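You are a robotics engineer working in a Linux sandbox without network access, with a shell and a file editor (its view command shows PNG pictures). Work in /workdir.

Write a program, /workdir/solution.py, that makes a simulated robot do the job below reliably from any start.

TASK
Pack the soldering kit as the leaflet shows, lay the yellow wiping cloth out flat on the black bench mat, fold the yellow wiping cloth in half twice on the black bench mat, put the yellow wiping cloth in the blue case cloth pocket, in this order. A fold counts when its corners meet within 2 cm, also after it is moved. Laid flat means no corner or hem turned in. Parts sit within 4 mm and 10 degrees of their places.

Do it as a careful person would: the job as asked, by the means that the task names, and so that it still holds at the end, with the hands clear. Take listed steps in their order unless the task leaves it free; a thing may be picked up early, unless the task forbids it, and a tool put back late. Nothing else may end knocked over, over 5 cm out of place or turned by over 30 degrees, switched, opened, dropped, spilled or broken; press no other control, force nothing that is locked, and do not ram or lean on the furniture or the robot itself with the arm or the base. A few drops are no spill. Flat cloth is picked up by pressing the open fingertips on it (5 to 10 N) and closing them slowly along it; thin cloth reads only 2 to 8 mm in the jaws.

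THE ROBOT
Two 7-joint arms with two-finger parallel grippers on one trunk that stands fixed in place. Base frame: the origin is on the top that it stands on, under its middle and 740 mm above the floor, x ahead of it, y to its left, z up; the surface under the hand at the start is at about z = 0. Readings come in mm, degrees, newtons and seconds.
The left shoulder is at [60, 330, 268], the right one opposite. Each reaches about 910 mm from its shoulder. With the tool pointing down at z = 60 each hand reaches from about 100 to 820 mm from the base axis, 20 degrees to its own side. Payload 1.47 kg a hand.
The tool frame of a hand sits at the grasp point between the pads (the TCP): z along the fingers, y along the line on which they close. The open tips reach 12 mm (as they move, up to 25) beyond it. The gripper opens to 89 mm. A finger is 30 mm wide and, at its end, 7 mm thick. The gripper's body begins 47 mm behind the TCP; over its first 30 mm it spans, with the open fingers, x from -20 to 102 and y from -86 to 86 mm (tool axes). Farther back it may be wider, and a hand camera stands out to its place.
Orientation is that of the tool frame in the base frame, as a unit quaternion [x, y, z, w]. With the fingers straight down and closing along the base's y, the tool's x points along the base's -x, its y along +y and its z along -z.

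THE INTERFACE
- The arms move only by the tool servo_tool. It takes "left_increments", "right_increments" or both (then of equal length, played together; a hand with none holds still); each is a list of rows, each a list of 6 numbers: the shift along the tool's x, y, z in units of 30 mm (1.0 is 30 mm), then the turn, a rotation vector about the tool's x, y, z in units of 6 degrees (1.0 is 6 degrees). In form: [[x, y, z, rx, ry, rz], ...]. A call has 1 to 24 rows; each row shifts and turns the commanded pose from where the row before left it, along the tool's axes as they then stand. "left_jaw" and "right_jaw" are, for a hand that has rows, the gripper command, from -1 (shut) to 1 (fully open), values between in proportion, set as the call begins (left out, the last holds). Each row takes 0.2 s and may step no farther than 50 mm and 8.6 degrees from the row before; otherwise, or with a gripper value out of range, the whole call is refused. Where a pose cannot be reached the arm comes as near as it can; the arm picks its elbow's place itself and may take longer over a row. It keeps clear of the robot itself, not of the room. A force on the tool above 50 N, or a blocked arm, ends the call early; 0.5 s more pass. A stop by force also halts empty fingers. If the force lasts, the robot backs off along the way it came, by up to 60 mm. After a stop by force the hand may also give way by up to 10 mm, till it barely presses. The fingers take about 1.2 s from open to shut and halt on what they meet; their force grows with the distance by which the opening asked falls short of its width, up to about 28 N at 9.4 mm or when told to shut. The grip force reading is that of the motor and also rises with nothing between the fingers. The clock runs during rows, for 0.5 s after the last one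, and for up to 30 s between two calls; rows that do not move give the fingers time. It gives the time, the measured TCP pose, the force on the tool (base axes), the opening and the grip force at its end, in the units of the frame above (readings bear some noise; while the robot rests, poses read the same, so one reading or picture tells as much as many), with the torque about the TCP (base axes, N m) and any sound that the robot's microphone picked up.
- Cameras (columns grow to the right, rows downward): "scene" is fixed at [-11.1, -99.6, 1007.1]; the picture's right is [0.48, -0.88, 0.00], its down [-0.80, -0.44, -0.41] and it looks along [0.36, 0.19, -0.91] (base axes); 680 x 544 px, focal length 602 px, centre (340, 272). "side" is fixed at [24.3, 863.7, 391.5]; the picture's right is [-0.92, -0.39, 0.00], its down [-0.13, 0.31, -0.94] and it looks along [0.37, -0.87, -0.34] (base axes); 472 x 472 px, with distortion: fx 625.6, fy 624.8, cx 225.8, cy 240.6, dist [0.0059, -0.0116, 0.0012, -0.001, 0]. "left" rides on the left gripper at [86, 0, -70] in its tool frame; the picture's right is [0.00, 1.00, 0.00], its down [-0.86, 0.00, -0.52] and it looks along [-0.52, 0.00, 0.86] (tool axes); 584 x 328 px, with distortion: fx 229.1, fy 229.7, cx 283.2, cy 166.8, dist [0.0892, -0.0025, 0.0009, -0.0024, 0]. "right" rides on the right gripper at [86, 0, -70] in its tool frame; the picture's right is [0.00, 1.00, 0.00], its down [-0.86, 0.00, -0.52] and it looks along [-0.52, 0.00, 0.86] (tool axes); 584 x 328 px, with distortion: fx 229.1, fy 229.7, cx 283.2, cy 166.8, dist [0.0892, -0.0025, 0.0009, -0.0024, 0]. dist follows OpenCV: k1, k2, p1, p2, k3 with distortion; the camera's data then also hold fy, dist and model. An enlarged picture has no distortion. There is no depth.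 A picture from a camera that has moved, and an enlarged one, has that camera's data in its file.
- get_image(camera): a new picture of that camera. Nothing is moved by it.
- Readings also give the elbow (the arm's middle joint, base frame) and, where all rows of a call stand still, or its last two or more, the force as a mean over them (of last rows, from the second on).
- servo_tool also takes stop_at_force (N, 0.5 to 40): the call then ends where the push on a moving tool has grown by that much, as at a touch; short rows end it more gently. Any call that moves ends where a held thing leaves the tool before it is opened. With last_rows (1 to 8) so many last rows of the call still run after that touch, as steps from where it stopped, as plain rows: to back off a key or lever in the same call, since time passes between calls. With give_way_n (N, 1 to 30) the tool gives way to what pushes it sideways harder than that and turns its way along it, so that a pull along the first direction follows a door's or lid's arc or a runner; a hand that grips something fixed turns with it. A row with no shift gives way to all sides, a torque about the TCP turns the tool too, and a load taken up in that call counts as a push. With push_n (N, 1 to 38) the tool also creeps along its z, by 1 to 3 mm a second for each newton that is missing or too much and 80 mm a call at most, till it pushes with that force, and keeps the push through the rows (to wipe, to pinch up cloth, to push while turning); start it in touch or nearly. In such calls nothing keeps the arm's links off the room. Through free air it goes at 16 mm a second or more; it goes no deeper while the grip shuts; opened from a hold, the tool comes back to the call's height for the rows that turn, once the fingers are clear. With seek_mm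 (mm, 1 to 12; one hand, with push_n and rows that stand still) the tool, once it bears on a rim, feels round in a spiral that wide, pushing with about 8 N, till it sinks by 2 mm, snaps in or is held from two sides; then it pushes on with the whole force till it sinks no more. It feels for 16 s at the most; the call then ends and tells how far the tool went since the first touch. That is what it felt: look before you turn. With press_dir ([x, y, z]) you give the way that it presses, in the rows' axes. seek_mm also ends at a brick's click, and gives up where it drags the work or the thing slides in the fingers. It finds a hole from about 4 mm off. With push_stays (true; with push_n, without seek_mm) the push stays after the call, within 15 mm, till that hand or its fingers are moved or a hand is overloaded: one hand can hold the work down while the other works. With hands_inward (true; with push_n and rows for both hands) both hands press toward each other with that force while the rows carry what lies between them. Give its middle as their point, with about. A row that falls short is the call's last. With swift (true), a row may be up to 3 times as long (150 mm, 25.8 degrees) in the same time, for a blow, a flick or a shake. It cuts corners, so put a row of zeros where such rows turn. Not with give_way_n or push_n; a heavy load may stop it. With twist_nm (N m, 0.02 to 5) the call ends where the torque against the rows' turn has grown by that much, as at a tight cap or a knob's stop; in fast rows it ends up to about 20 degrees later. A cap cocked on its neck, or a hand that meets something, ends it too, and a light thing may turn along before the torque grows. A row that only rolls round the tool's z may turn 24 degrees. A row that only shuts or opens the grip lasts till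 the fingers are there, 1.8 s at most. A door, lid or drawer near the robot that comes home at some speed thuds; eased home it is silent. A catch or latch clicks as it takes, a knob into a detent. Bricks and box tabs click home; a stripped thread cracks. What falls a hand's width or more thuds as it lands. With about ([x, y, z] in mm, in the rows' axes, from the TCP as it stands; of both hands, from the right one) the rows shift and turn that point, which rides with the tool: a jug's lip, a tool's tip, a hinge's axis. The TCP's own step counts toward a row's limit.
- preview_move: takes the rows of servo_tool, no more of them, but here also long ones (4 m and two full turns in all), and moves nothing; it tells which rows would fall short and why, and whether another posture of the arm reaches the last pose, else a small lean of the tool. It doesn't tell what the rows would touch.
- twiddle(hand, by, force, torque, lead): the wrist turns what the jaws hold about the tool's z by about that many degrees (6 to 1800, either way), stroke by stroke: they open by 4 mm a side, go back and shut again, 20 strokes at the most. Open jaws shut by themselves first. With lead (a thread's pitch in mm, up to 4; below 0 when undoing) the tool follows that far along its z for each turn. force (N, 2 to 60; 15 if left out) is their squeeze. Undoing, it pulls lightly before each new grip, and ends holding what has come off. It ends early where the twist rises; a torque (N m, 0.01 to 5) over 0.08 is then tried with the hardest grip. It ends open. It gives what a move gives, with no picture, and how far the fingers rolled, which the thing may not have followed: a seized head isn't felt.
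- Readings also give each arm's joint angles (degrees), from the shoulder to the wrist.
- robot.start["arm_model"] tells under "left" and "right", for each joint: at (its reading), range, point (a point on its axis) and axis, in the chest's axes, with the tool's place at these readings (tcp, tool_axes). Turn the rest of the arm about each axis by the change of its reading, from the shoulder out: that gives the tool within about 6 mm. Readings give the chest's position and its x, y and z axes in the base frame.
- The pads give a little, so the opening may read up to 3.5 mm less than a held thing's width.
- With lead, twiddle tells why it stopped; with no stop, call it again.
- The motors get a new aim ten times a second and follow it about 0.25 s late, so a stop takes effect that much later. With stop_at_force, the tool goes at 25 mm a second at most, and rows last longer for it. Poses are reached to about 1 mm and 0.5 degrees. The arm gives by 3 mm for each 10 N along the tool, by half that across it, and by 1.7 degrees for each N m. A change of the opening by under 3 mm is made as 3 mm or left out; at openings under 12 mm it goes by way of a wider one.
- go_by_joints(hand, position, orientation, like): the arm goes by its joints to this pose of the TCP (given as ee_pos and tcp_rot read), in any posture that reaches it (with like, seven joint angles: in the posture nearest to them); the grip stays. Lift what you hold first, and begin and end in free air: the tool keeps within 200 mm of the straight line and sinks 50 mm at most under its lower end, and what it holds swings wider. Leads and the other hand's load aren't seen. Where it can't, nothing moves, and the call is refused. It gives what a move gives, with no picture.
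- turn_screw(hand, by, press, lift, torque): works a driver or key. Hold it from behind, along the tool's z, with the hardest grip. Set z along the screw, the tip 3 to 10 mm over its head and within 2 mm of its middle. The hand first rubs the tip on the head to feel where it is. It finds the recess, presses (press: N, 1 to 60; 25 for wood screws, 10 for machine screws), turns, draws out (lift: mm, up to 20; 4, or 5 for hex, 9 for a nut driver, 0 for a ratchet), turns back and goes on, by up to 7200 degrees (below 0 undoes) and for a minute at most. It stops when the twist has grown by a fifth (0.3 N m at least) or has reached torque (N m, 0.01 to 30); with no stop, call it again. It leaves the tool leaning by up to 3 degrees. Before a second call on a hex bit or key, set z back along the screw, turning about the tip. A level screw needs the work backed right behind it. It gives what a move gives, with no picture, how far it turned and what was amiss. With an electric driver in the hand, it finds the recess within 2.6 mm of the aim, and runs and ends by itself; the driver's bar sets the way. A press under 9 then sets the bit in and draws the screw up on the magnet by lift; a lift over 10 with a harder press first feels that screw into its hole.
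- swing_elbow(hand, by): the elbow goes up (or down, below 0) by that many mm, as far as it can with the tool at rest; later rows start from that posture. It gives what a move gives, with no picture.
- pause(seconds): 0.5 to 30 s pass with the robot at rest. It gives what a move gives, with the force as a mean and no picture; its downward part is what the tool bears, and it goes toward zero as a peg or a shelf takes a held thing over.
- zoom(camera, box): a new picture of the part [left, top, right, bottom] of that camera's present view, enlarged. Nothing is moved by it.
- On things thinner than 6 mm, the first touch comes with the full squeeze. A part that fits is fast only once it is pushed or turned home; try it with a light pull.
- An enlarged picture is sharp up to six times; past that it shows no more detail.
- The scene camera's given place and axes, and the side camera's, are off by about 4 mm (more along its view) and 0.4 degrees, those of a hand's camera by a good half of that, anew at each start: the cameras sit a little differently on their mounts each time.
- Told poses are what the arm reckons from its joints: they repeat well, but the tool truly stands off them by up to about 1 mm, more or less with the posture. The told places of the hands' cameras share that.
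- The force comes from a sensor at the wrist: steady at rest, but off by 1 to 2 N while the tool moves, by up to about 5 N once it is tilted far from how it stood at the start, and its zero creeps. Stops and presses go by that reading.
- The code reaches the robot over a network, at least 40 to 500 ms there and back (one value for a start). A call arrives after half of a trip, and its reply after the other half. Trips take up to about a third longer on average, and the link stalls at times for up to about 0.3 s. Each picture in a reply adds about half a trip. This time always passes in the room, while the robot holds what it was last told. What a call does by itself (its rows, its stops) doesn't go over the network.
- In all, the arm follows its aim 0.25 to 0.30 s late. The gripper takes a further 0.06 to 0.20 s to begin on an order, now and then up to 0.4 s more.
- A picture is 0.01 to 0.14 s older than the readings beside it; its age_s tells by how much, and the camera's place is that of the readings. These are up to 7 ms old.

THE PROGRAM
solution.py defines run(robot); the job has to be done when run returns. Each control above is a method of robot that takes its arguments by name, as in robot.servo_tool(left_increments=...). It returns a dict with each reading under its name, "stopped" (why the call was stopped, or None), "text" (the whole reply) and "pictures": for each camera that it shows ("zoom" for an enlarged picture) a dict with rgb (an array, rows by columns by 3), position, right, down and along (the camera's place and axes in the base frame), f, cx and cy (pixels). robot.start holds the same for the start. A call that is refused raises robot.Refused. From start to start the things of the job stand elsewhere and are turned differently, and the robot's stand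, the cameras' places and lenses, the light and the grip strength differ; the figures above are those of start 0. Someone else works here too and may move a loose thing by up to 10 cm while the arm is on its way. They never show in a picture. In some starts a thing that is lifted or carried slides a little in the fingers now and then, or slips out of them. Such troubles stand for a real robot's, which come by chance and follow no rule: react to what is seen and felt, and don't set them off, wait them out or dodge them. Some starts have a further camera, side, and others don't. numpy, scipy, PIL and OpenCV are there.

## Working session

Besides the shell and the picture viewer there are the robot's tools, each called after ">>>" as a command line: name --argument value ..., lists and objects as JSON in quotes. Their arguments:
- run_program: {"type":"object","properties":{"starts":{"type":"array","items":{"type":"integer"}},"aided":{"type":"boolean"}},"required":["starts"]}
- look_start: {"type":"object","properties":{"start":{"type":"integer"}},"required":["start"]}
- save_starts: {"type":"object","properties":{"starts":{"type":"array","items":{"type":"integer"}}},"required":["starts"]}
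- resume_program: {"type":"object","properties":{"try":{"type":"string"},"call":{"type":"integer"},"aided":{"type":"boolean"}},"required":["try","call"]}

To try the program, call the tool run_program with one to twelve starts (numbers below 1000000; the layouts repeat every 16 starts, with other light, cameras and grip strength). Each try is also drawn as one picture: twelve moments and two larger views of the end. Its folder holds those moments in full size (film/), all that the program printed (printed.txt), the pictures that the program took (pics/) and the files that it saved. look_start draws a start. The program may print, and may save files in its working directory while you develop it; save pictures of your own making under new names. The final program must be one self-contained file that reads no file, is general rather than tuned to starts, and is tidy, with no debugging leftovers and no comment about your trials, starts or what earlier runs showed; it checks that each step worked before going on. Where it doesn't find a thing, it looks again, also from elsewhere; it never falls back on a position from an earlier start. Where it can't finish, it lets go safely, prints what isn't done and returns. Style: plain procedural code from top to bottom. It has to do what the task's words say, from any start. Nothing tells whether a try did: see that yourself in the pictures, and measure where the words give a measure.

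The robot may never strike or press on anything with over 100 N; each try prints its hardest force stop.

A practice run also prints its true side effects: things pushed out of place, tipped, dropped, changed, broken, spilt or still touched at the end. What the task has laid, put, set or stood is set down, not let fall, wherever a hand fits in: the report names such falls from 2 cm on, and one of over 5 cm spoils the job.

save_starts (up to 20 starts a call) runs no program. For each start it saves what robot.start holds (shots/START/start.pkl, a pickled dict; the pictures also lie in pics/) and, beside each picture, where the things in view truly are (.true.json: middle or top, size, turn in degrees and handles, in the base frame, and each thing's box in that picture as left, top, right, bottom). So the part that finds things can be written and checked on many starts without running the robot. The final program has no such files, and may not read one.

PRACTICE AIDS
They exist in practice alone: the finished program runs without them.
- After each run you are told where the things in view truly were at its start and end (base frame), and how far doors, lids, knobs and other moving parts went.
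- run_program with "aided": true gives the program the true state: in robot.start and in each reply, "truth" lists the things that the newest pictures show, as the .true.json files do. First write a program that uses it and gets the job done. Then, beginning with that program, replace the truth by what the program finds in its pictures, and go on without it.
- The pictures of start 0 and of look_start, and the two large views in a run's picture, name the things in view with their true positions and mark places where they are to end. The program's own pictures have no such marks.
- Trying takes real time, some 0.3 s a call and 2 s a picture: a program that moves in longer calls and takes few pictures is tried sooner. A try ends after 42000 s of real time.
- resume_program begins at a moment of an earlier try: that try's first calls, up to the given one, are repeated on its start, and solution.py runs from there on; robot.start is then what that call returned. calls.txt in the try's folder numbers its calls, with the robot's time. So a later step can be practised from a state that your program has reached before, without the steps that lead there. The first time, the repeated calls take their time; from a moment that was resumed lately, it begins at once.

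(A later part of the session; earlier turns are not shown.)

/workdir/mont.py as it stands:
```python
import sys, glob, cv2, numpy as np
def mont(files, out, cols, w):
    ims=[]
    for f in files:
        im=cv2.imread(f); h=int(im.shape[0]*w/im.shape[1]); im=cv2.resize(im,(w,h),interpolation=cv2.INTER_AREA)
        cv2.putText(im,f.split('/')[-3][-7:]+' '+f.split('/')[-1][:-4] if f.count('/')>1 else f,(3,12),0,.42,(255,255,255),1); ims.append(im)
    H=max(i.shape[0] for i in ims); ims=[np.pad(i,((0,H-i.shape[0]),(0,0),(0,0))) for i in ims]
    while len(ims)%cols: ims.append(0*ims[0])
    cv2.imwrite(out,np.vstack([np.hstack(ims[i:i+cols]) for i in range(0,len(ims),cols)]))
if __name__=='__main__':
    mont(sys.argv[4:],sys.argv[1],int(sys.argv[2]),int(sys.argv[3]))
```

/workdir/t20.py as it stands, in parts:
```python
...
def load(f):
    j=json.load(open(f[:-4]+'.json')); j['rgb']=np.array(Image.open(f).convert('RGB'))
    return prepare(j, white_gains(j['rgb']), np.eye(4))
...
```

```bash
cd /workdir; cat src/e_look.py src/f_pack.py
```

```text
# ---------------------------------------------------------------- looking

def take(job, camera, around=None):
    """A new view from a camera, enlarged around some points if they are given."""
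    if around is None:
        picture = job['robot'].get_image(camera=camera)['pictures'][camera]
    else:
        whole = job['cameras'][camera]
        mounted = tool(job, camera) @ whole['pose'] if camera in HANDS else whole['pose']
        pixels, size = project(whole, around, mounted), np.array(whole['rgb'].shape[1::-1])
        half = np.minimum(max(*(np.ptp(pixels, axis=0) / size), 1 / 6), 1) * size / 2
        middle = np.clip((pixels.min(0) + pixels.max(0)) / 2, half, size - half)
        box = [int(value) for value in np.r_[middle - half, middle + half]]
        picture = job['robot'].zoom(camera=camera, box=box)['pictures']['zoom']
    return prepare(picture, job['gains'][camera], job['mounts'][camera])


def hiding(job, hand=None):
    """The solids that may hide some of the case: the parts and a looking hand's fingers."""
    solids = [apply(pose, hull_of(name)) for name, pose in job['parts'].items()]
    if hand in HANDS:
        solids += list(apply(tool(job, hand), box_corners(hand_boxes(opening(job, hand))[:6])))
    return solids


def view_stance(hand, place, yaw, height):
    """A stance from which the hand's camera looks down on a place."""
    back = turn('z', yaw) @ [.4 * (height + 70) - 86, 0, 0]
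    return np.r_[place[:2] - back[:2], height, yaw, 0, 0]


def survey_case(job):
    """Finds the case and the mat, and with the case sets the cameras' errors right."""
    park(job)
    case = mat = None, 0
    for hand, y in ((None, 0), ('left', 300), ('left', 0), ('right', -300)):
        if hand:
            move(job, {hand: np.array([270, y, 380, 0, 0, 0.0])})
        view = take(job, hand or 'scene')
        park(job)
        case = surer(case, find_case(view))
        mat = surer(mat, find_mat(view, case[0])) if case[1] else mat
        if min(case[1], mat[1]) > .35:
            break
    if min(case[1], mat[1]) < .25:
        raise Unfinished('the case or the mat was not found')
    job['case'], job['mat'] = case[0], mat[0]

    foam = job['case'] @ frame((-80, 0, 0))
    views = []
    for yaw in (180, 90, 0):
        travel(job, 'left', view_stance('left', np.maximum(foam[:3, 3], [285, -np.inf, 0]), yaw, 175))
        views.append(take(job, 'left', block_around(foam, (105, 115), HIGH_FOAM)))
    guess = find_case(views[-1])[0]
    job['case'], mount, support = snap(views, case_edges(), guess, (20, 20, 0, 0, 0, 5), 10, (2, 2, 2, .2, .2, .2))
    if support < .6:
        raise Unfinished('the case could not be measured')
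    job['mounts']['left'] = mount
    park(job)
    calibrate(job, 'scene', (4, 4, 6, .4, .4, .4))
    travel(job, 'right', (*apply(job['case'], (-50, -150, 170)), -90, 45, 0))
    calibrate(job, 'right', (2, 2, 2, .2, .2, .2))


def calibrate(job, camera, freedom):
    view = take(job, camera, block_around(job['case'] @ frame((-70, 0, 0)), (115, 115), HIGH_FOAM))
    for reach in (20, 30, 12, 45):
        _, mount, support = snap([view], case_edges(hiding(job, camera)), job['case'], (0,) * 6, reach, freedom)
        log('calibrate', camera, support, mount[:3, 3])
        if support > .6:
            job['mounts'][camera] = job['mounts'][camera] @ mount
            return


def loose(job):
    return [name for name in PARTS if name not in job['packed']]


def resting_places(job, name):
    """Where a loose part may be: on or near the mat, after a fall also on the case, but not in another part."""
    places = lattice(*[np.arange(c, c + s, 3.0) for c, s in zip(BENCH_CORNER, BENCH_SIZE)], [MAT_TOP])
    x, y, _ = apply(np.linalg.inv(job['mat']), places).T
    possible = (x > -MAT_HALF[0] - 120) & (x < MAT_HALF[0] + 30) & (np.abs(y) < MAT_HALF[1] + 120)
    local = apply(np.linalg.inv(job['case']), places)
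    on_case = (np.abs(local[:, :2]) < CASE_HALF).all(1)
    places[on_case, 2] = case_height(local[on_case]) - 2
    places = places[np.where(on_case, name in job['dropped'], possible)]
    for each, pose in job['parts'].items():
        if each != name:
            for point in apply(pose, lattice([0], [0], np.linspace(10, PARTS[each]['size'][2] - 10, 8))):
                places = places[np.linalg.norm(places[:, :2] - point[:2], axis=1) > 15]
    return places


def track(job, view, name, least=.45):
    """Updates a part's pose from a view. Returns whether the view shows the part."""
    known = job['parts'].get(name)
    shown = known is not None and in_view(view, project(view, known[:3, 3]))
    found = refit(view, name, known, 5) if shown else (None, 0)
    if found[1] < (.9 if name in job['dropped'] else .6):
        places = resting_places(job, name)
        found = surer(found, find_part(view, name, places))
        if name in job['dropped'] or is_round(name) and found[1] < .3:
            found = surer(found, find_part(view, name, places, tipped=True))
    if .2 < found[1] < .6:
        pose, sure = refit(view, name, found[0], 5, uneven=True)
        found = surer(found, (pose, sure - .1))
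    if found[1] > least:
        job['parts'][name] = head_first(view, name, found[0])
    return found[1] > least


def track_case(job, view, camera):
    """The case's pose as a view shows it, or None. A case that has shifted is noted, with what it holds."""
    edges = case_edges(hiding(job, camera))
    case, _, support = snap([view], edges, job['case'], (4, 4, 1.5, .2, .2, 1), 5)
    if support < .45 and camera == 'scene':
        case, support = find_case(view, hiding(job))
    log('  case', support, case[:3, 3] - job['case'][:3, 3])
    if support < .45:
        return None
    if np.linalg.norm((case - job['case'])[:2, 3]) > 3.5:
        job['case'] = frame((*case[:2, 3], 0), turn('z', heading(case)))
        job['parts'].update({name: seat(name, job['case']) for name in job['packed']})
    return case


def lookouts(job):
    """Views of the mat and of the case from the hands' cameras, taken one by one as they are asked for."""
    for hand, base, place, yaw in (('left', 'mat', (-70, 30), 90), ('right', 'mat', (-70, -60), -90),
                                   ('left', 'mat', (0, 0), 0), ('left', 'case', (0, 0), 90)):
        park(job, [other(hand)])
        travel(job, hand, view_stance(hand, apply(job[base], (*place, 0)), yaw, 230))
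        yield take(job, hand)


def survey_parts(job, names):
    """Finds the named parts, from the scene camera or else from the hands' cameras. Returns the missing ones."""
    park(job)
    track_case(job, take(job, 'scene', block_around(job['case'], np.add(CASE_HALF, 100), 60)), 'scene')
    view = take(job, 'scene', block_around(job['mat'] @ frame((-20, 0, 0)), np.add(MAT_HALF, 30), 60))
    job['mat'] = surer((job['mat'], .3), find_mat(view, job['case']))[0]
    cloth = bench_map(view, mask(view, 'yellow'), BENCH_CORNER, tuple(BENCH_SIZE // 8), 8, 10) > .5
    cells = np.argwhere(cv2.morphologyEx(cloth.astype(np.uint8), cv2.MORPH_OPEN, np.ones((9, 9))))
    job['cloth'] = np.c_[cells * 8 + BENCH_CORNER, np.full(len(cells), 12)]
    missing = [name for name in names if not track(job, view, name)]
    for view in lookouts(job) if missing else ():
        missing = [name for name in missing if not track(job, view, name)]
        if not missing:
            break
    return missing


# ---------------------------------------------------------------- taking a part from one place to another

HOVER = 60
GRIP_MARGIN = 14
RELEASE_MARGIN = 7


def grips(name, lying, tips):
    """The ways to hold a part down to a height on it: the tool's pose in the part's frame, the width and a cost."""
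    x, y, _ = PARTS[name]['size']
    if lying:
        choices = [(0, tilt, y, abs(tilt - 67) / 5) for tilt in (67, 75)]
    elif is_round(name):
        choices = [(0, tilt, x, abs(tilt) / 4) for tilt in (0, 12, 28)]
    else:
        choices = [(90, tilt, x, abs(tilt) / 10) for tilt in (0, 20, -20)] + [(0, tilt, y, 5) for tilt in (0, 25)]
    return [(grip_at(name, yaw, tilt, width, tips - 2 * bool(tilt and not lying)), width, cost)
            for yaw, tilt, width, cost in choices]


def grip_at(name, yaw, tilt, width, tips):
    tip, sine, cosine = tip_reach(width), math.sin(math.radians(abs(tilt))), math.cos(math.radians(tilt))
    back = (tip - 9) * sine
    if tilt > 45:
        back = max(back, tip * sine + FINGER_HALF * cosine - (PARTS[name]['size'][0] / 2 - 2))
    height = tips + tip * cosine + FINGER_HALF * sine
    return pose_of((*(turn('z', yaw) @ [back * np.sign(tilt), 0, height]), yaw, tilt, 0))


def alike(name, pose):
    """The poses in which an upright part looks the same."""
    spins = [0] if is_lying(pose) else range(0, 360, 15 if is_round(name) else 180)
    return [pose @ frame(rotation=turn('z', spin)) for spin in spins]


def with_part(name, grip, width):
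    """The hand's boxes and one around the part that it holds."""
    points = apply(np.linalg.inv(grip), hull_of(name))
    return np.concatenate([hand_boxes(width), [[points.min(0), points.max(0)]]])


def arm_cost(hand, goal):
    """How awkward a stance is for the arm."""
    yaw, radius = SIDE[hand] * goal[3], np.linalg.norm(wrist_way(hand, goal))
    if not -25 < yaw < 250:
        return math.inf
    return max(0, 10 - yaw) / 15 + max(0, yaw - 110) / 60 + max(0, radius - 640) / 12 + max(0, 190 - radius) / 25


def roomy(poses, grip, width, points):
    """Those of a part's poses that leave room for the hand, each with a cost for how little."""
    boxes = hand_boxes(min(width, FULL_OPENING))
    rooms = [min(gap(frame((0, 0, lift)) @ pose @ grip, boxes, points) for lift in (8, 35)) for pose in poses]
    return [(pose, 12 * max(0, 1 - room / 12) ** 2) for pose, room in zip(poses, rooms) if room > 1.5]


def plan_transfer(job, name, targets, holds, rim, limit):
    """Chooses a hand, a hold and routes that take a part to one of the targets, over a rim of some height."""
    part = levelled(name, job['parts'][name])
    points = obstacles(job, but=name)
    options = []
    for grip, width, grip_cost in holds:
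        starts = roomy(alike(name, part), grip, width + GRIP_MARGIN, points)
        ends = roomy(targets, grip, width + RELEASE_MARGIN, points[points[:, 2] > rim])
        for hand, (start, start_cost), (target, end_cost) in itertools.product(HANDS, starts, ends):
            pick, place = stance_of(start @ grip, hand), stance_of(target @ grip, hand)
            cost = (grip_cost + start_cost + end_cost + arm_cost(hand, pick) + arm_cost(hand, place)
                    + abs(pick[3] - place[3]) / 150 + (stance(job, hand)[2] > 350)
                    + 4 * sum(np.abs(pick - failed).max() < 20 for failed in job['failed picks']))
            if place[4] > 45:
                cost += 4 * (1 + pose_of(place)[1, 2] * SIDE[hand])
            options.append(dict(cost=cost, hand=hand, grip=grip, width=width, pick=pick, place=place, target=target,
                                rise=rim - apply(target, hull_of(name))[:, 2].min() + 14))
    options = sorted((plan for plan in options if plan['cost'] < limit), key=lambda plan: plan['cost'])
    for hand in dict.fromkeys(plan['hand'] for plan in options):
        park(job, [other(hand)])
        plan = first_workable(job, name, [plan for plan in options if plan['hand'] == hand])
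        if plan:
            log(name, hand, round(plan['cost'], 1), plan['pick'], plan['place'], [round(way[2]) for way in plan['carry']])
            return plan
    log('NO WAY', name, len(options))
    return None


def first_workable(job, name, options):
    """The first of one hand's options that its arm can carry out, with its routes."""
    approaches, beyond = {}, set()
    vias = apply(job['case'], [(x, -CASE_HALF[1] - 45, 0) for x in (-140, 60)])[:, :2]
    for plan in options:
        hand, pick, place = plan['hand'], plan['pick'], plan['place']
        start, end = [tuple(np.round(each)) for each in (pick, place)]
        if end in beyond or len(beyond) + len(approaches) > 12:
            continue
        if start not in approaches:
            boxes = hand_boxes(min(plan['width'] + GRIP_MARGIN, FULL_OPENING))
            ways = routes(hand, stance(job, hand), pick + HOVER * UP, boxes, obstacles(job))
            approaches[start] = first_in_reach(job, hand, ways, after=[pick])
        if approaches[start]:
            boxes = with_part(name, plan['grip'], plan['width'])
            ways = routes(hand, pick, place + plan['rise'] * UP, boxes, obstacles(job, but=name), vias)
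            carry = first_in_reach(job, hand, ways, [*approaches[start], pick], [place])
            if carry:
                return {**plan, 'approach': approaches[start], 'carry': carry}
            beyond.add(end)
    return None


def close_view(job, hand, name, pose):
    size = np.array(PARTS[name]['size'])
    return take(job, hand, block_around(pose, size[:2] / 2 + 14, size[2]))


def holds(job, plan):
    return -8 < opening(job, plan['hand']) - plan['width'] < 3


def pick_up(job, name, plan):
    """Goes to the part, looks at it once more and grips it. Returns whether it is held."""
    hand, width = plan['hand'], plan['width']
    spread = min(width + GRIP_MARGIN, FULL_OPENING)
    set_jaws(job, [hand], spread)
    if not go_along(job, hand, plan['approach']):
        return False
    view = take(job, hand)
    if not track(job, view, name):
        survey_parts(job, loose(job))
        return False
    for each in loose(job):
        if each != name:
            track(job, view, each, least=.65)
    part = min(alike(name, levelled(name, job['parts'][name])),
               key=lambda pose: np.abs(pose @ plan['grip'] - pose_of(plan['pick']))[:3, :3].sum())
    pick = stance_of(part @ plan['grip'], hand)
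    room = gap(pose_of(pick + 8 * UP), hand_boxes(spread), obstacles(job, but=name))
    if np.abs(pick - plan['pick']).max() > 15 or room < .5 or not go_along(job, hand, [pick + (HOVER - 5) * UP]):
        return False
    stopped = move(job, {hand: pick}, stop_at_force=6)
    there, sure = refit(close_view(job, hand, name, part), name, part, 5)
    log('  before grip', bool(stopped), sure, (there - part)[:3, 3])
    if not stopped and arrived(job, {hand: pick}) and sure > .2 and np.linalg.norm((there - part)[:3, 3]) < 4:
        set_jaws(job, [hand], width - 11)
        if holds(job, plan):
            part[:2, 3] = (tool(job, hand) @ np.linalg.inv(plan['grip']))[:2, 3]
            fitted, sure = refit(close_view(job, hand, name, part), name, part, 2.5)
            log('  gripped', sure, np.linalg.inv(part)[:3] @ fitted[:, 3], opening(job, hand))
            plan['rest'] = fitted if sure > .3 else part
            plan['grip'] = np.linalg.inv(plan['rest']) @ tool(job, hand)
            return True
        set_jaws(job, [hand], spread)
    move(job, {hand: pick + HOVER * UP})
    return False


def fetch(job, name, plan):
    """Picks a part up and carries it over its target. Returns whether it is held there."""
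    hand = plan['hand']
    if not pick_up(job, name, plan):
        log('  not picked', job['reading']['stopped'], opening(job, hand))
        job['failed picks'].append(plan['pick'])
        return False
    lifted = stance(job, hand)
    lifted[2] = plan['carry'][0][2]
    if go_along(job, hand, [lifted, *plan['carry'][1:]], 150) and holds(job, plan):
        return True
    give_up(job, name, plan)
    return False


def give_up(job, name, plan):
    """Sets a part back where it was taken from, or else looks where it fell."""
    hand = plan['hand']
    log('LOST', name, opening(job, hand), stance(job, hand))
    job['failed picks'].append(plan['pick'])
    if holds(job, plan):
        above = stance_of(plan['rest'] @ plan['grip'], hand) + 25 * UP
        boxes = with_part(name, plan['grip'], plan['width'])
        way = first_in_reach(job, hand, routes(hand, stance(job, hand), above, boxes, obstacles(job, but=name)))
        if way and go_along(job, hand, way, 150):
            return set_down(job, name, plan, plan['rest'])
    if holds(job, plan):
        raise Unfinished(f'the {name} could not be set down again')
    job['dropped'].add(name)
    survey_parts(job, loose(job))


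def creep(job, hand, goal, force):
    """Goes slowly to a stance, till the hand meets something."""
    here = stance(job, hand)
    count = math.ceil(np.linalg.norm((goal - here)[:3]) / 2 + .01)
    return follow(job, {hand: np.linspace(here, goal, count + 1)[1:]}, stop_at_force=force)


def set_down(job, name, plan, pose):
    hand = plan['hand']
    creep(job, hand, stance_of(pose @ plan['grip'], hand) - 6 * UP, 4)
    let_part_go(job, name, plan, pose)


def let_part_go(job, name, plan, pose):
    """Opens the fingers a little and draws them off a part that rests in this pose."""
    hand = plan['hand']
    set_jaws(job, [hand], plan['width'] + RELEASE_MARGIN)
    job['parts'][name] = pose
    here = stance(job, hand)
    if here[4] > 45:
        away = np.r_[-45 * tool(job, hand)[:3, 2], 0, 0, 0]
    else:
        away = (apply(pose, hull_of(name))[:, 2].max() + 15 - here[2] + tip_reach(plan['width'])) * UP
    move(job, {hand: here + away}, 100)


def free_spot(job, name):
    """The place on the mat that is farthest from other things."""
    spots = apply(job['mat'], lattice(range(-60, 61, 15), range(-90, 121, 15), [0]))
    points = obstacles(job, but=name)
    rooms = np.linalg.norm(spots[:, None, :2] - points[:, :2], axis=2).min(1)
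    return np.r_[spots[rooms.argmax(), :2], MAT_TOP]


def shift(job, name):
    """Moves a part to a free place on the mat and, if it has tipped over, stands it up. Returns whether there is a way."""
    x, _, z = PARTS[name]['size']
    lying = is_lying(job['parts'][name])
    if is_brush(name):
        choices, headings = [(grip_at(name, 0, 90, x, 30), x, 0)], (120, 150, 180)
    else:
        choices, headings = grips(name, lying, max(z / 2 - 20, 1) if lying else PARTS[name]['tips']), range(0, 360, 15)
    posture, spot = postures(name, False)[0], frame(free_spot(job, name))
    targets = [levelled(name, spot @ resting(name, turn('z', each) @ posture)) for each in headings]
    plan = plan_transfer(job, name, targets, choices, MAT_TOP, math.inf)
    if plan and fetch(job, name, plan):
        set_down(job, name, plan, plan['target'])
    return plan is not None


# ---------------------------------------------------------------- packing the kit

# For each try at a recess: which of the grips that the picture allows to go by, and the offsets to feel at.
PROBES = ((0, [(0, 0), (1.6, 0), (-1.6, 0)]), (1, [(0, 0), (0, 1.5), (0, -1.5)]), (0, [(0, 0), (3.2, 0), (-3.2, 0)]))


def measure_in_hand(job, name, plan):
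    """The tool's pose in the held part's frame if the part has stayed put, and if it has slid; the likelier first."""
    hand, grip = plan['hand'], plan['grip']
    expected = tool(job, hand) @ np.linalg.inv(grip)
    view = close_view(job, hand, name, expected)
    across = unit(grip[:3, 1] * [1, 1, 0])
    pads = frame(apply(grip, (0, 0, 8)), np.column_stack([np.cross(across, [0, 0, 1]), across, [0, 0, 1]]))
    sideways, highest = (np.arange(-6, 6.1), 7) if is_brush(name) else ([-.5, 0, .5], 2)
    slides = lattice(sideways, [-.6, 0, .6], np.arange(-11, highest + .1), [0], np.arange(-8, 8.1), [0])
    poses = expected @ pads @ nudge(slides) @ np.linalg.inv(pads)
    matches, sizes = outline_match(view, name, expected, poses), np.abs(slides) @ [1.5, 0, .5, 0, 1, 0]
    merits = matches - .03 * np.sqrt(sizes + 1)
    stayed, slid = np.where(sizes < 1.6, merits, -1).argmax(), merits.argmax()
    log('  in hand', matches[stayed], slides[stayed][[0, 2, 4]], matches[slid], slides[slid][[0, 2, 4]])
    order = [slid, stayed] if matches[slid] > matches[stayed] + .075 else [stayed, slid]
    return np.linalg.inv(poses[order]) @ tool(job, hand)


def lower_in(job, hand, goal, depth, offsets):
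    """Feels for the recess at these offsets from a stance that lies depth below its rim, and goes in."""
    for offset in offsets:
        aim = goal + np.r_[turn('z', goal[3])[:2, :2] @ offset, 0, 0, 0, 0]
        if move(job, {hand: aim + (depth + 5) * UP}, 60) or not arrived(job, {hand: aim + (depth + 5) * UP}):
            return False
        if not creep(job, hand, aim + max(depth - 6, 0) * UP, 3):
            stopped = move(job, {hand: aim}, stop_at_force=7)
            log('  lowered', offset, bool(stopped), stance(job, hand) - aim)
            if stance(job, hand)[2] < aim[2] + depth / 4:
                return True
        log('  rim', offset, stance(job, hand) - aim - depth * UP, job['reading'][hand + '_force'], job['reading'][hand + '_ft_torque'])
        move(job, {hand: np.r_[stance(job, hand)[:2], aim[2] + depth + 5, aim[3:]]}, 60)
    return False


def put_in(job, name, plan):
    """Lines the held part up with its recess, lowers it and lets go. Returns whether it went in."""
    hand = plan['hand']
    target = np.linalg.inv(plan['case']) @ plan['target']
    for choice, offsets in PROBES:
        grip = measure_in_hand(job, name, plan)[choice]
        job['parts'][name] = tool(job, hand) @ np.linalg.inv(grip)
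        case = track_case(job, take(job, hand), hand)
        case = job['case'] if case is None else case
        goal = stance_of(case @ target @ grip, hand)
        tips = apply(pose_of(goal), box_corners(hand_boxes(plan['width'] + RELEASE_MARGIN)[[0, 3]]))[..., 2].min()
        short = max(0, foam_top(name) + case[2, 3] + 3 - tips)
        above = np.r_[goal[:2], stance(job, hand)[2], goal[3:]]
        went_in = lower_in(job, hand, goal + short * UP, foam_top(name) - CASE_FLOOR - short, offsets)
        if not holds(job, plan):
            break
        if went_in:
            let_part_go(job, name, plan, seat(name, job['case']))
            return True
        move(job, {hand: above})
    return False


def sits(job, view, name):
    """Whether a view shows the part in its recess."""
    target = seat(name, job['case'])
    pose, _, support = snap([view], part_edges(name), target, (2, 2, 2, 2, 2, 0), 3.5)
    log('  seated', support, np.linalg.inv(target)[:3] @ pose @ [0, 0, 20, 1], likeness(view, name, pose[None])[0])
    return support > .2 and np.linalg.norm(apply(pose, (0, 0, 20)) - apply(target, (0, 0, 20))) < 8


def is_packed(job, name, hand):
    """Looks at a part that was let go in its recess, if need be a second time from above."""
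    if sits(job, take(job, hand), name):
        return True
    park(job)
    return sits(job, take(job, 'scene', block_around(job['parts'][name], (60, 60), 120)), name)


def nearest_loose(job, name):
    own = apply(job['parts'][name], surface(name))
    others = [each for each in loose(job) if each != name and each in job['parts']]
    return min(others, default=name, key=lambda each: np.linalg.norm(
        own[:, None] - apply(job['parts'][each], surface(each)), axis=2).min())


def pack_part(job, name):
    job['failed picks'] = []
    for attempt in range(14):
        if name not in job['parts'] and survey_parts(job, [name]):
            continue
        lying, plan = is_lying(job['parts'][name]), None
        if lying == is_brush(name):
            targets = alike(name, seat(name, job['case']))
            plan = plan_transfer(job, name, targets, grips(name, lying, PARTS[name]['tips']), foam_top(name), 15 + attempt)
        if plan is None:
            if not shift(job, name) and not shift(job, nearest_loose(job, name)):
                survey_parts(job, loose(job))
            continue
        plan['case'] = job['case']
        if not fetch(job, name, plan):
            continue
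        if not put_in(job, name, plan):
            give_up(job, name, plan)
            survey_parts(job, [name])
        elif is_packed(job, name, plan['hand']):
            job['packed'].append(name)
            return
        else:
            job['dropped'].add(name)
            del job['parts'][name]
    raise Unfinished(f'the {name} is not packed')


def pack_kit(job):
    survey_case(job)
    log('case', job['case'][:3, 3], heading(job['case']), [m[:3, 3] for m in job['mounts'].values()])
    log('missing', survey_parts(job, list(PARTS)))
    for name in PARTS:
        pack_part(job, name)
```

```bash
cd /workdir; python3 mont.py v/m22.png 3 600 runs/040_start22/pics/283_zoom.png runs/040_start22/pics/284_scene.png runs/040_start22/pics/285_zoom.png; cat f3.py; cat cl4.sh
```

```text
import sys,re,glob,numpy as np,itertools
T=lambda l:np.array([list(map(int,c.split(','))) for c in re.findall(r'\[(-?\d+, -?\d+, -?\d+)\]',l.split(' T ')[1])])
D=lambda c:int(round(max(np.linalg.norm(a-b) for a,b in itertools.combinations(c,2))))
def rel(c): return ' '.join('%s(%3d %3d %2d)'%(n,*(c[k]-c[1])) for n,k in (('C',2),('D',3),('A',0)))+' =%2d'%D(c)
for d in sorted(sum([glob.glob('runs/%s_start*'%r) for r in sys.argv[1:]],[]),key=lambda d:(d[:8],int(d.split('start')[1]))):
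    L=[l for l in open(d+'/log.txt').read().split('\n') if l]
    F=[k for k,l in enumerate(L) if 'FOLDED' in l]
    name=d[5:].replace('_start','_').ljust(8)
    if len(F)<2: print(name,[l for l in L if 'rewinding' not in l][-1][:100]); continue
    P=lambda a,b:','.join(re.search(r'\(([\d.]+),',l).group(1) for l in L[a:b] if 'pinched' in l)
    S=lambda a,b:'!'*sum('STOP' in l for l in L[a:b])
    last=[l for l in L[F[1]:] if '] cloth' in l]
    try: print(name,(P(F[0],F[1])+S(F[0],F[1])).ljust(8),rel(T(L[F[1]-1])),'|',(P(F[1],len(L))+S(F[1],len(L))).ljust(5),' | '.join(rel(T(l)) for l in last),'' if any('] DONE' in l for l in L) else 'X')
    except Exception as e: print(name,'?',L[-1][:80])
#!/bin/bash
# cl4.sh RUN starts... : compact cloth log from the first label on (default: PACKED)
r=$1; shift
for s in "$@"; do echo "== $s"; sed -n "/${FROM:-PACKED}/,\$p" runs/${r}_start$s/log.txt | sed -E 's/^\[ *[0-9]+ +[0-9.]+ (#[0-9]+)\]/\1/; s/np.float64\(([-0-9]+)\.[0-9]*\)/\1/; s/, /,/g; s/\],\[/ /g; s/\[\[|\]\]/|/g' | grep -v -e rewinding -e PACKED | cut -c1-${W:-170}; done
```

View /workdir/v/m22.png

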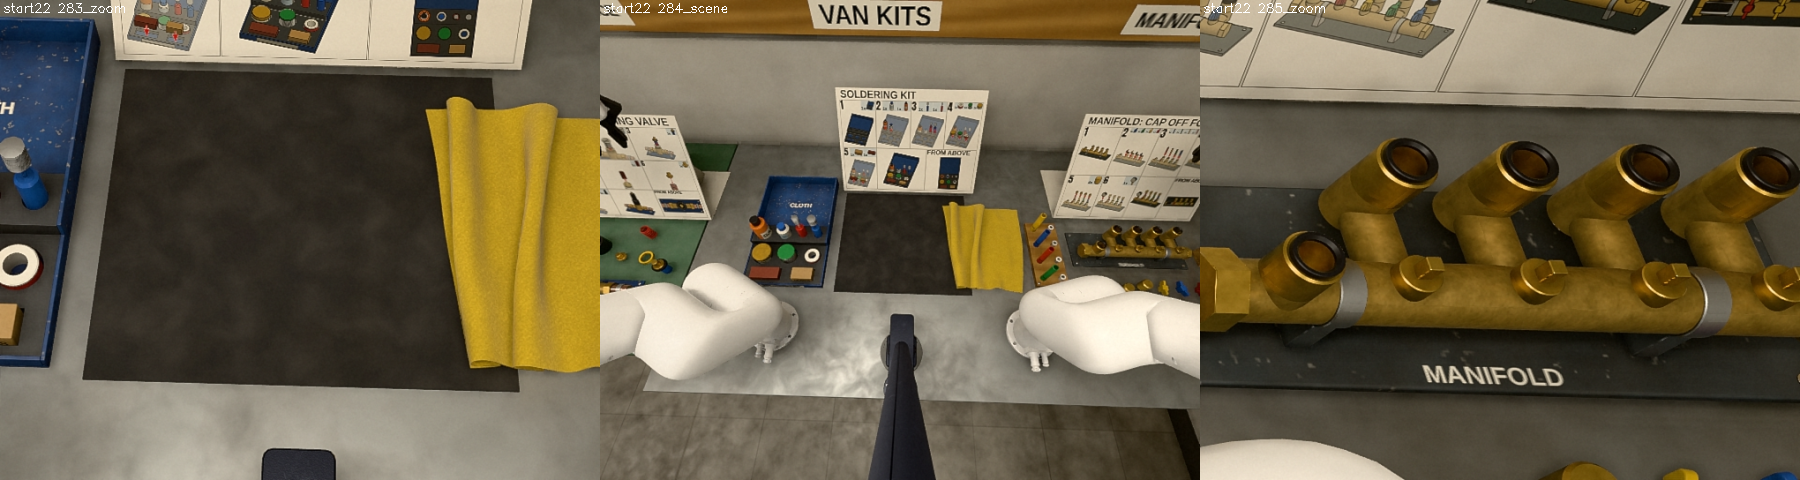

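```bash
cd /workdir; python3 f3.py 040; python3 f3.py 038; diff bak/src_038/g_cloth.py src/g_cloth.py | head -150
```

```text
040_8    4.8      C(  3  -8  1) D(  3  -5 15) A(  4  37 34) =56 | 4.0   C(  2  -4  1) D( 11  14 10) A( 17  13 12) =25 | C(  2  -4  1) D( 12  14 10) A( 18  13 12) =26 
040_22   [1094 425.5 #290] NOT DONE the cloth could not be spread
040_41   [3812 980.4 #535] NOT DONE the cloth does not lie flat
040_49   4.4      C(-13 -15  0) D(-26  11  6) A( -7  17 33) =46 | 3.6   C( -8 -10  1) D(-26  17  5) A(  1  30 33) =52 | C( -8 -10  0) D(-25  18  5) A(  4  18  4) =33 
040_68   8.3,9.5,5.3! C(  9  10  0) D( -9 -20  8) A( -8 -23 12) =39 | 3.6   C( 17  14  0) D(  6  -4  6) A(  8  -8 12) =27 | C( 18  13  0) D(  5  -5  7) A(  8  -9 12) =27 
040_90   3.2      C(  3  -5  1) D(  0  -4 13) A( -5  -4 13) =14 | 4.3!  C(  2  -3  1) D(  9  21  9) A( 11  24 10) =30 | C(  2  -3  1) D(  9  20  7) A( 14  24  8) =30 
040_99   3.6      C(  2  -9  1) D( -4  -8 20) A(-11  -5 13) =22 | 8.7   C(  0 -12  1) D( -1  -4 13) A( -4   3 12) =19 | C( -1 -12  1) D( -1  -4 12) A( -3   0 12) =16 
040_125  [ 993 396.3 #199] NOT DONE the red brush could not be set down again
040_139  [3559 854.5 #568] NOT DONE the cloth does not lie flat
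040_149  9.2,4.0  C( 16   2  0) D( 16 -16  9) A(  9  34 39) =59 | 3.2   C( 16  10  0) D( 23  -3  3) A( 19 -11  3) =23 | C( 16   9  0) D( 23  -3  4) A( 19 -12  4) =24 
040_175  3.3      C(  1  -6  1) D( -6  -7 20) A( -1  47 29) =60 | 3.6   C(  4  -2  0) D(  4   9 12) A( 12  23 11) =28 | C(  4  -1  0) D(  4   9 11) A( 12  23 10) =28 
040_183  3.2      C(-12 -18  0) D( -6   2 13) A(-14 -11 17) =25 | 11.6  C( -9 -16  0) D( -3  15 11) A(  2  13 16) =35 | C( -9 -11  3) D( -2  15 10) A(  2  12 13) =28 
038_66   4.0      C( -3 -14  7) D( 11  -7 -1) A( -2  -2 -1) =18 | 3.6   C(  0  13  2) D(-33 -10  6) A( 20   8 -3) =57 
038_69   4.1      C(  3 -14  1) D( 37  -9 -9) A(  5   1 -10) =39 | 11.5  C( 15  19 -1) D( -4  -7 -5) A( 20  -1 -5) =32 
038_77   3.5      C( 21 -18 -3) D( 24  -7 -11) A(  9  -1 -8) =28 | 10.9  C( -8  21  3) D(-20  -7 -4) A(  8   0 -4) =31 
038_81   8.4,3.3,3.5 C( 19  -3  4) D(-10 318 -2) A(-13 327  0) =332 |        X
038_88   [3499 960.0 #688] NOT DONE the olive box is not packed
038_95   4.9      C(  4  -7  6) D( 11   1 -2) A(  8   9 -1) =18 | 3.6   C(  6  16 -4) D(-43 -19 -3) A(-23 -20 -8) =60 
038_100  3.1      C(  0 -13  3) D(  6  -8 -3) A( -1  -4 -2) =13 | 3.1   C(  2  10  2) D(-21 -20 -1) A( -8 -24  0) =38 
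038_102  4.0      C(  7 -16  2) D( 14  -6 -4) A(  0  -8 -4) =18 | 8.0   C(116  69 -41) D( 64  17 -34) A( 12   4  7) =141 
038_107  3.1      C(  0 -15  3) D( 10  -3 -2) A(  2  -2 -1) =16 | 3.6   C(  6  16 -2) D( -6   0 -4) A(  6   1 -4) =20 
038_115  4.4      C(  1  -7  3) D(  5  -1 -4) A(  2   4 -2) =12 | 3.2   C(  3  10  4) D(-21 -15  0) A(-10 -18  2) =35 
038_119  3.1      C( 13   9  0) D(-13 -17  9) A( 10   6 -3) =38 | 9.2   C( 84  52 -46) D( 80  36 -46) A(-12 -33  5) =138 X
038_121  8.8,3.1  C(  3 -10  5) D(-11 -20  5) A( 10  -8 -1) =25 | 8.8   C( 85  40 -38) D( 64  18 -27) A(  3  -2 -1) =101 
80c80
<     """The middle of the side between two corners, and the way into the cloth square to that side."""
---
>     """The middle of a folded side that begins at the first corner, and the way into the cloth square to that side."""
82c82
<     place = hem_at(rim, first, second, side_length(rim, first, second) / 2)[0]
---
>     place = hem_at(rim, first, second, CLOTH_DEPTH / 4 - 3)[0]
158c158
< def drag(job, place, way):
---
> def drag(job, place, way, height=8):
162c162
<     if come_over(job, {hand: tips_at(job, hand, place, 8, yaw)}, 0):
---
>     if come_over(job, {hand: tips_at(job, hand, place, height, yaw)}, 0):
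181,188c181,191
< def pinch_hems(job, hems, yaws, layers, width):
<     """With one finger on the cloth and one beside it, each hand gathers a hem. Returns whether all hold it."""
<     slant = math.degrees(math.atan((LAYER * layers - .4) / (width + 7)))
<     outside = 3.5 + .7 * layers
<     goals = {hand: tips_at(job, hand, place + (width / 2 - outside) * inward, 4 + 2 * layers,
<                            yaw_along(inward, yaws[hand]), width, -slant * inward)
<              for hand, (place, inward) in hems.items()}
<     if not come_over(job, goals, width):
---
> def pinch_hems(job, hems, yaws, layers, widths):
>     """With one finger on the cloth and one beside it, each hand gathers a hem. Returns whether all hold it.
> 
>     The fingers close through these widths and then shut; the hand leans more and more, so that both keep down.
>     """
>     def stances(width):
>         slant = math.degrees(math.atan((LAYER * layers - .4) / ((width or widths[-1]) + 7))) + (not width) * V['last%d' % layers]
>         inside = widths[0] - 3.5 - .7 * layers - max(width, 6) / 2
>         return {hand: tips_at(job, hand, place + inside * inward, 4 + 2 * layers, yaw_along(inward, yaws[hand]), width, -slant * inward)
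>                 for hand, (place, inward) in hems.items()}
>     if not come_over(job, stances(widths[0]), widths[0]):
191,192c194,202
<     steps = {hand: np.r_[job['mat'][:3, :2] @ inward * (width / 2 - 3) / 3, 0, 0, V['roll'] * (layers > 1) / 3] for hand, (_, inward) in hems.items()}
<     follow(job, {hand: stance(job, hand) + np.outer([1, 2, 3], steps[hand]) for hand in hems}, push_n=8, **jaws(hems, 0))
---
>     depths = {hand: (stance(job, hand) - goal) * UP for hand, goal in stances(widths[0]).items()}
>     log('  pressed', [each[2] for each in depths.values()])
>     for before, width in zip(widths, (*widths[1:], 0)):
>         goals = {hand: goal + depths[hand] for hand, goal in stances(width).items()}
>         if len(widths) == 1:
>             goals = {hand: np.r_[goal[:2], stance(job, hand)[2], goal[3:]] for hand, goal in goals.items()}
>         paths = {hand: np.linspace(stance(job, hand), goal, min(4, 2 + (before - width) // 16))[1:] for hand, goal in goals.items()}
>         if follow(job, paths, push_n=8, **jaws(hems, width)):
>             log('  STOP in pinch', width, {hand: (stance(job, hand) - goals[hand], opening(job, hand)) for hand in hems})
232c242
<     if (pinch_hems(job, hems, INWARD, 1, width)
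---
>     if (pinch_hems(job, hems, INWARD, 1, [width])
279,280c289,290
<         x = corners[corner, 0] + CLOTH_DEPTH / 2 - 2 - SIDE[hand] * 2.6 * V['phi']
<         places[hand] = np.array([x, SIDE[hand] * ((SIDE[hand] * rim[np.abs(rim[:, 0] - x) < 12, 1]).max() - 19)])
---
>         x = corners[corner, 0] + CLOTH_DEPTH / 2 - 2
>         places[hand] = np.array([x, SIDE[hand] * ((SIDE[hand] * rim[np.abs(rim[:, 0] - x) < 12, 1]).max() - 16 + 3 * SIDE[hand])])
283c293
<     hang, x, y = (CLOTH_DEPTH - width) / 2, -50, -10
---
>     hang, x, y = (CLOTH_DEPTH - width) / 2, 122, -3
286,288c296,298
<                             (4, at(x, y, hang + 25)), (2, at(x, y, hang + 20))])
<             and sweep(job, [(2, at(x + 13, y, hang - 3)), (8, at(x + hang - 18, y, 35)), (4, at(x + hang + 22, y, 12))])):
<         release(job, at(x + hang + 37, y, 11, width + 3), width + 3)
---
>                             (6, at(x, y, hang + 25)), (2, at(x, y, hang + 20))])
>             and sweep(job, [(2, at(x - 13, y, hang - 3)), (8, at(x - hang + 18, y, 35)), (4, at(x - hang - 22, y, 12))])):
>         release(job, at(x - hang - 37, y, 11, width + 3), width + 3)
293,311d302
< def lies_behind(job, hand, place):
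<     """Whether the hand's camera still shows cloth at a place."""
<     view = take(job, hand)
<     patch = off_mat(job, place + lattice(range(-9, 10, 3), range(-4, 5, 2)), MAT_TOP + LAYER)
<     share = sample(mask(view, 'yellow'), project(view, patch)).mean()
<     log('  behind', float(share), truth_cloth(job))
<     return share > .5
< 
< 
< def holds_both(job, hand):
<     """Whether a pinch is shut on two layers. A crease that lies across the jaws is first let slip into line."""
<     for extra in (4, 8):
<         if opening(job, hand) > 6:
<             set_jaws(job, [hand], opening(job, hand) + extra)
<             set_jaws(job, [hand], 0)
<             log('  unjam', opening(job, hand), job['reading'][hand + '_grasp_force'], truth_cloth(job, 'right'))
<     return 2.7 < opening(job, hand) < 6
< 
< 
313,314c304,306
<     """Takes the doubled cloth by its right end and carries that in an arc onto the left end."""
<     (start, inward), (end, back) = middle_of(rim, NEAR_RIGHT, FAR_RIGHT), middle_of(rim, NEAR_LEFT, FAR_LEFT)
---
>     """Takes the doubled cloth by its left end and carries that in an arc onto the right end."""
>     (start, inward), (end, back) = middle_of(rim, FAR_LEFT, NEAR_LEFT), middle_of(rim, FAR_RIGHT, NEAR_RIGHT)
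>     end = end + (V['dx'], 0)
322,324c314,315
<     if (pinch_hems(job, {'right': (start, inward)}, {'right': 0}, 2, width) and holds_both(job, 'right')
<             and not lies_behind(job, 'right', start + 14 * inward) and sweep(job, arc)
<             and not log('  held', last, truth_cloth(job, 'right'))):
---
>     if (pinch_hems(job, {'right': (start, inward)}, {'right': 0}, 2, range(width, 12, -V['step2'])) and 2.7 < opening(job, 'right') < 6
>             and sweep(job, arc) and not log('  held', last, truth_cloth(job, 'right'))):
328,331c319
<         wall = apply(np.linalg.inv(job['mat']) @ job['case'], (0, -CASE_HALF[1], 0))[1]
<         wipe = min(V['wipe'], wall - last[1] - width - 20)
<         sweep(job, [(6, at(last + (width / 2 + 1 + wipe) * way, V['wipez'], 1, width + 6))])
<         log('  wiped', wipe, truth_cloth(job, 'right'))
---
>         sweep(job, [(6, at(last + (width / 2 + 1 + V['wipe']) * way, V['wipez'], 1, width + 6))])
358,359c346,347
<     """Lifts the folded cloth by its last fold, turns it round and draws it over the case's wall into the pocket."""
<     place, inward = middle_of(rim, NEAR_RIGHT, FAR_RIGHT)
---
>     """Takes the folded cloth by its last fold and draws it over the case's wall into the pocket."""
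>     place, inward = middle_of(rim, FAR_LEFT, NEAR_LEFT)
362,369c350,357
<     def at(x, y, height, opened=0, yaw=180):
<         return {'left': tips_at(job, 'left', apply(pocket, (x, y, 0))[:2], height, yaw + heading(pocket), opened)}
<     x = apply(np.linalg.inv(pocket), np.r_[place, 0])[0]
<     if (pinch_hems(job, {'left': (place, inward)}, {'left': 0}, 4, width)
<             and sweep(job, [(8, at(x, -195, 130, 0, 0)), (4, at(x, -190, 175, 0, 0)), (24, at(-30, -190, 175))])
<             and not log('  turned', truth_cloth(job, 'left'))
<             and sweep(job, [(2, at(-30, -190, 150)), (7, at(-12, -100, 85)), (4, at(-4, -60, 72)), (7, at(0, 20, 62)),
<                             (5, at(0, 62, 24))])):
---
>     def at(x, y, height, opened=0):
>         return {'left': tips_at(job, 'left', apply(pocket, (x, y, 0))[:2], height, 180 + heading(pocket), opened)}
>     x, y, _ = apply(np.linalg.inv(pocket), np.r_[place, 0])
>     if (pinch_hems(job, {'left': (place, inward)}, {'left': 180}, 4, range(width, 12, -V['step4']))
>             and not log('  lifted', truth_cloth(job, 'left'))
>             and sweep(job, [(4, at(x + 5, y - 20, 57)), (8, at(-12, -150, 72)), (6, at(-4, -70, 72)), (7, at(0, 20, 62)),
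>                             (5, at(0, 62, 24))])
>             and not log('  in', truth_cloth(job, 'left'))):
376c364
<     for width in (48, 55, 45):
---
>     for width in (V['W4'], 55, 45):
380c368,374
<         if (np.abs(local[:, :2]) < [np.ptp(POCKET_X) / 2 + 8, CASE_HALF[1] + 4]).all():
---
>         if (np.abs(local[:, :2]) < [np.ptp(POCKET_X) / 2 + 8, CASE_HALF[1] + 12]).all():
>             log('STOWED')
>             if V['fix'] == 1:
>                 drag(job, corners_of(rim)[FAR_RIGHT] + (-30, 38), (0, -20), 18)
>             else:
>                 drag(job, corners_of(rim)[FAR_RIGHT] + (-42, 38), (14, -14), 18)
```

```bash
cd /workdir; f=$(ls runs/040_start99/pics/*zoom*.true.json | tail -1); python3 -c "
import json,sys
for t in json.load(open('$f')):
    if 'cloth' in t['name']: print(t)
" 2>&1 | cut -c1-900; W=190 ./cl4.sh 040 41 139 49 183 | awk '/^==/{n=0} n++<12' 
```

```text
Traceback (most recent call last):
  File "<string>", line 3, in <module>
    for t in json.load(open('')):
                       ~~~~^^^^
FileNotFoundError: [Errno 2] No such file or directory: ''
== 41
#257 cloth |-146,-146 -153,-324 115,-350 123,-120| 0.618 T |-145,-149,3 -152,-328,1 121,-355,1 126,-120,4| 0.64
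#263   drag right (-8,119) None
#269 cloth |-126,-116 -135,-316 138,-338 116,-4| 0.792 T |-118,-143,3 -133,-321,1 144,-342,1 119,-4,4| 0.82
#274   pressed [-3,np.float64(-5.211442865162002)]
#278   pinched 1 [(2.3,20.8),(2.7,3.8)]
#289 cloth |-131,169 -132,-156 121,-166 126,165| 0.919 T |-129,169,5 -130,-159,3 125,-168,3 129,164,3| 0.93
#296   drag left [ -0.1 -19. ] None
#303 cloth |-131,169 -132,-166 121,-166 126,165| 0.926 T |-129,169,5 -129,-168,3 125,-168,3 129,164,3| 0.94
#309   drag right [17.  0.] None
#315 cloth |-131,169 -128,-168 119,-166 128,163| 0.931 T |-129,169,5 -126,-170,3 124,-167,3 132,161,3| 0.95
#321   drag right [23.   0.2] None
== 139
#288 cloth |-147,-145 -154,-323 115,-349 122,-119| 0.622 T |-145,-149,3 -152,-328,1 121,-355,1 126,-120,4| 0.64
#294   drag right (-8,119) None
#300 cloth |-127,-115 -134,-317 137,-333 113,0| 0.798 T |-118,-143,3 -132,-322,1 145,-340,1 118,-2,4| 0.82
#305   pressed [-4,np.float64(-5.111442865161994)]
#309   pinched 1 [(2.4,27.9),(2.4,18.3)]
#320 cloth |-137,160 -131,-161 118,-177 124,164| 0.924 T |-136,159,4 -129,-163,3 119,-169,3 129,163,3| 0.93
#327   drag left [  0.4 -23. ] None
#329   OFF None [ 208.5 -370.3  127.2  179.8   -0.1    0. ] [ 209.9 -371.4  260.   179.8   -0.1    0. ]
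#333 cloth |-140,152 -129,-183 120,-179 118,162| 0.932 T |-140,151,7 -126,-185,3 119,-169,3 123,162,3| 0.94
#339   drag right [21.   0.3] None
#345 cloth |-140,152 -127,-183 120,-173 118,162| 0.932 T |-140,151,7 -123,-186,3 125,-168,3 123,162,3| 0.95
== 49
#325 cloth |-152,-154 -158,-334 109,-359 117,-127| 0.624 T |-154,-157,3 -161,-337,1 112,-363,1 117,-128,3| 0.64
#331   drag right (-8,117) None
#337 cloth |-132,-126 -142,-324 131,-347 107,-13| 0.781 T |-128,-154,3 -143,-328,1 133,-351,1 108,-14,4| 0.8
#342   pressed [-3,np.float64(-5.711442865161992)]
#344   pinched 0 [(2.5,27.8),(2.5,27.8)]
#355 cloth |-140,171 -138,-152 127,-169 125,166| 0.980 T |-141,170,4 -142,-153,3 128,-170,3 126,164,4| 0.99
#362   drag left [  0.1 -21. ] None
#369 cloth |-140,171 -138,-162 127,-169 125,166| 0.987 T |-141,171,4 -141,-163,3 128,-170,3 125,164,4| 1.0
#378   pinched 1 [(0.0,22.7),(2.5,23.4)]
#385 cloth |-134,171 -126,-162 117,-173 121,164| 0.941 T |-136,171,5 -127,-165,3 118,-175,3 125,162,4| 0.96
#392   pinched 0 [(2.5,27.8),(9.7,24.6)]
== 183
#284 cloth |-134,-156 -140,-336 129,-361 135,-131| 0.627 T |-136,-159,3 -144,-339,1 129,-366,1 135,-133,3| 0.64
#290   drag right (-8,119) None
#296 cloth |-116,-122 -124,-334 147,-351 128,-15| 0.804 T |-112,-155,3 -127,-337,1 148,-354,1 126,-17,4| 0.83
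#301   pressed [-4,np.float64(-6.11144286516199)]
#303   pinched 0 [(2.4,21.0),(2.4,20.9)]
#314 cloth |-141,173 -140,-150 129,-167 126,168| 0.988 T |-141,173,3 -142,-152,3 128,-169,3 127,165,3| 0.99
#321   drag left [  0.1 -21. ] None
#328 cloth |-139,173 -140,-162 129,-167 126,168| 0.996 T |-141,173,3 -142,-163,3 128,-169,3 126,165,3| 1.0
#337   pinched 2 [(0.0,14.1),(2.4,16.6)]
#344 cloth |-135,173 -126,-162 119,-171 126,164| 0.948 T |-135,173,3 -127,-164,3 118,-175,3 127,162,3| 0.96
#353   pinched 2 [(2.4,20.8),(2.8,21.4)]ls: cannot access 'runs/040_start99/pics/*zoom*.true.json': No such file or directory
```

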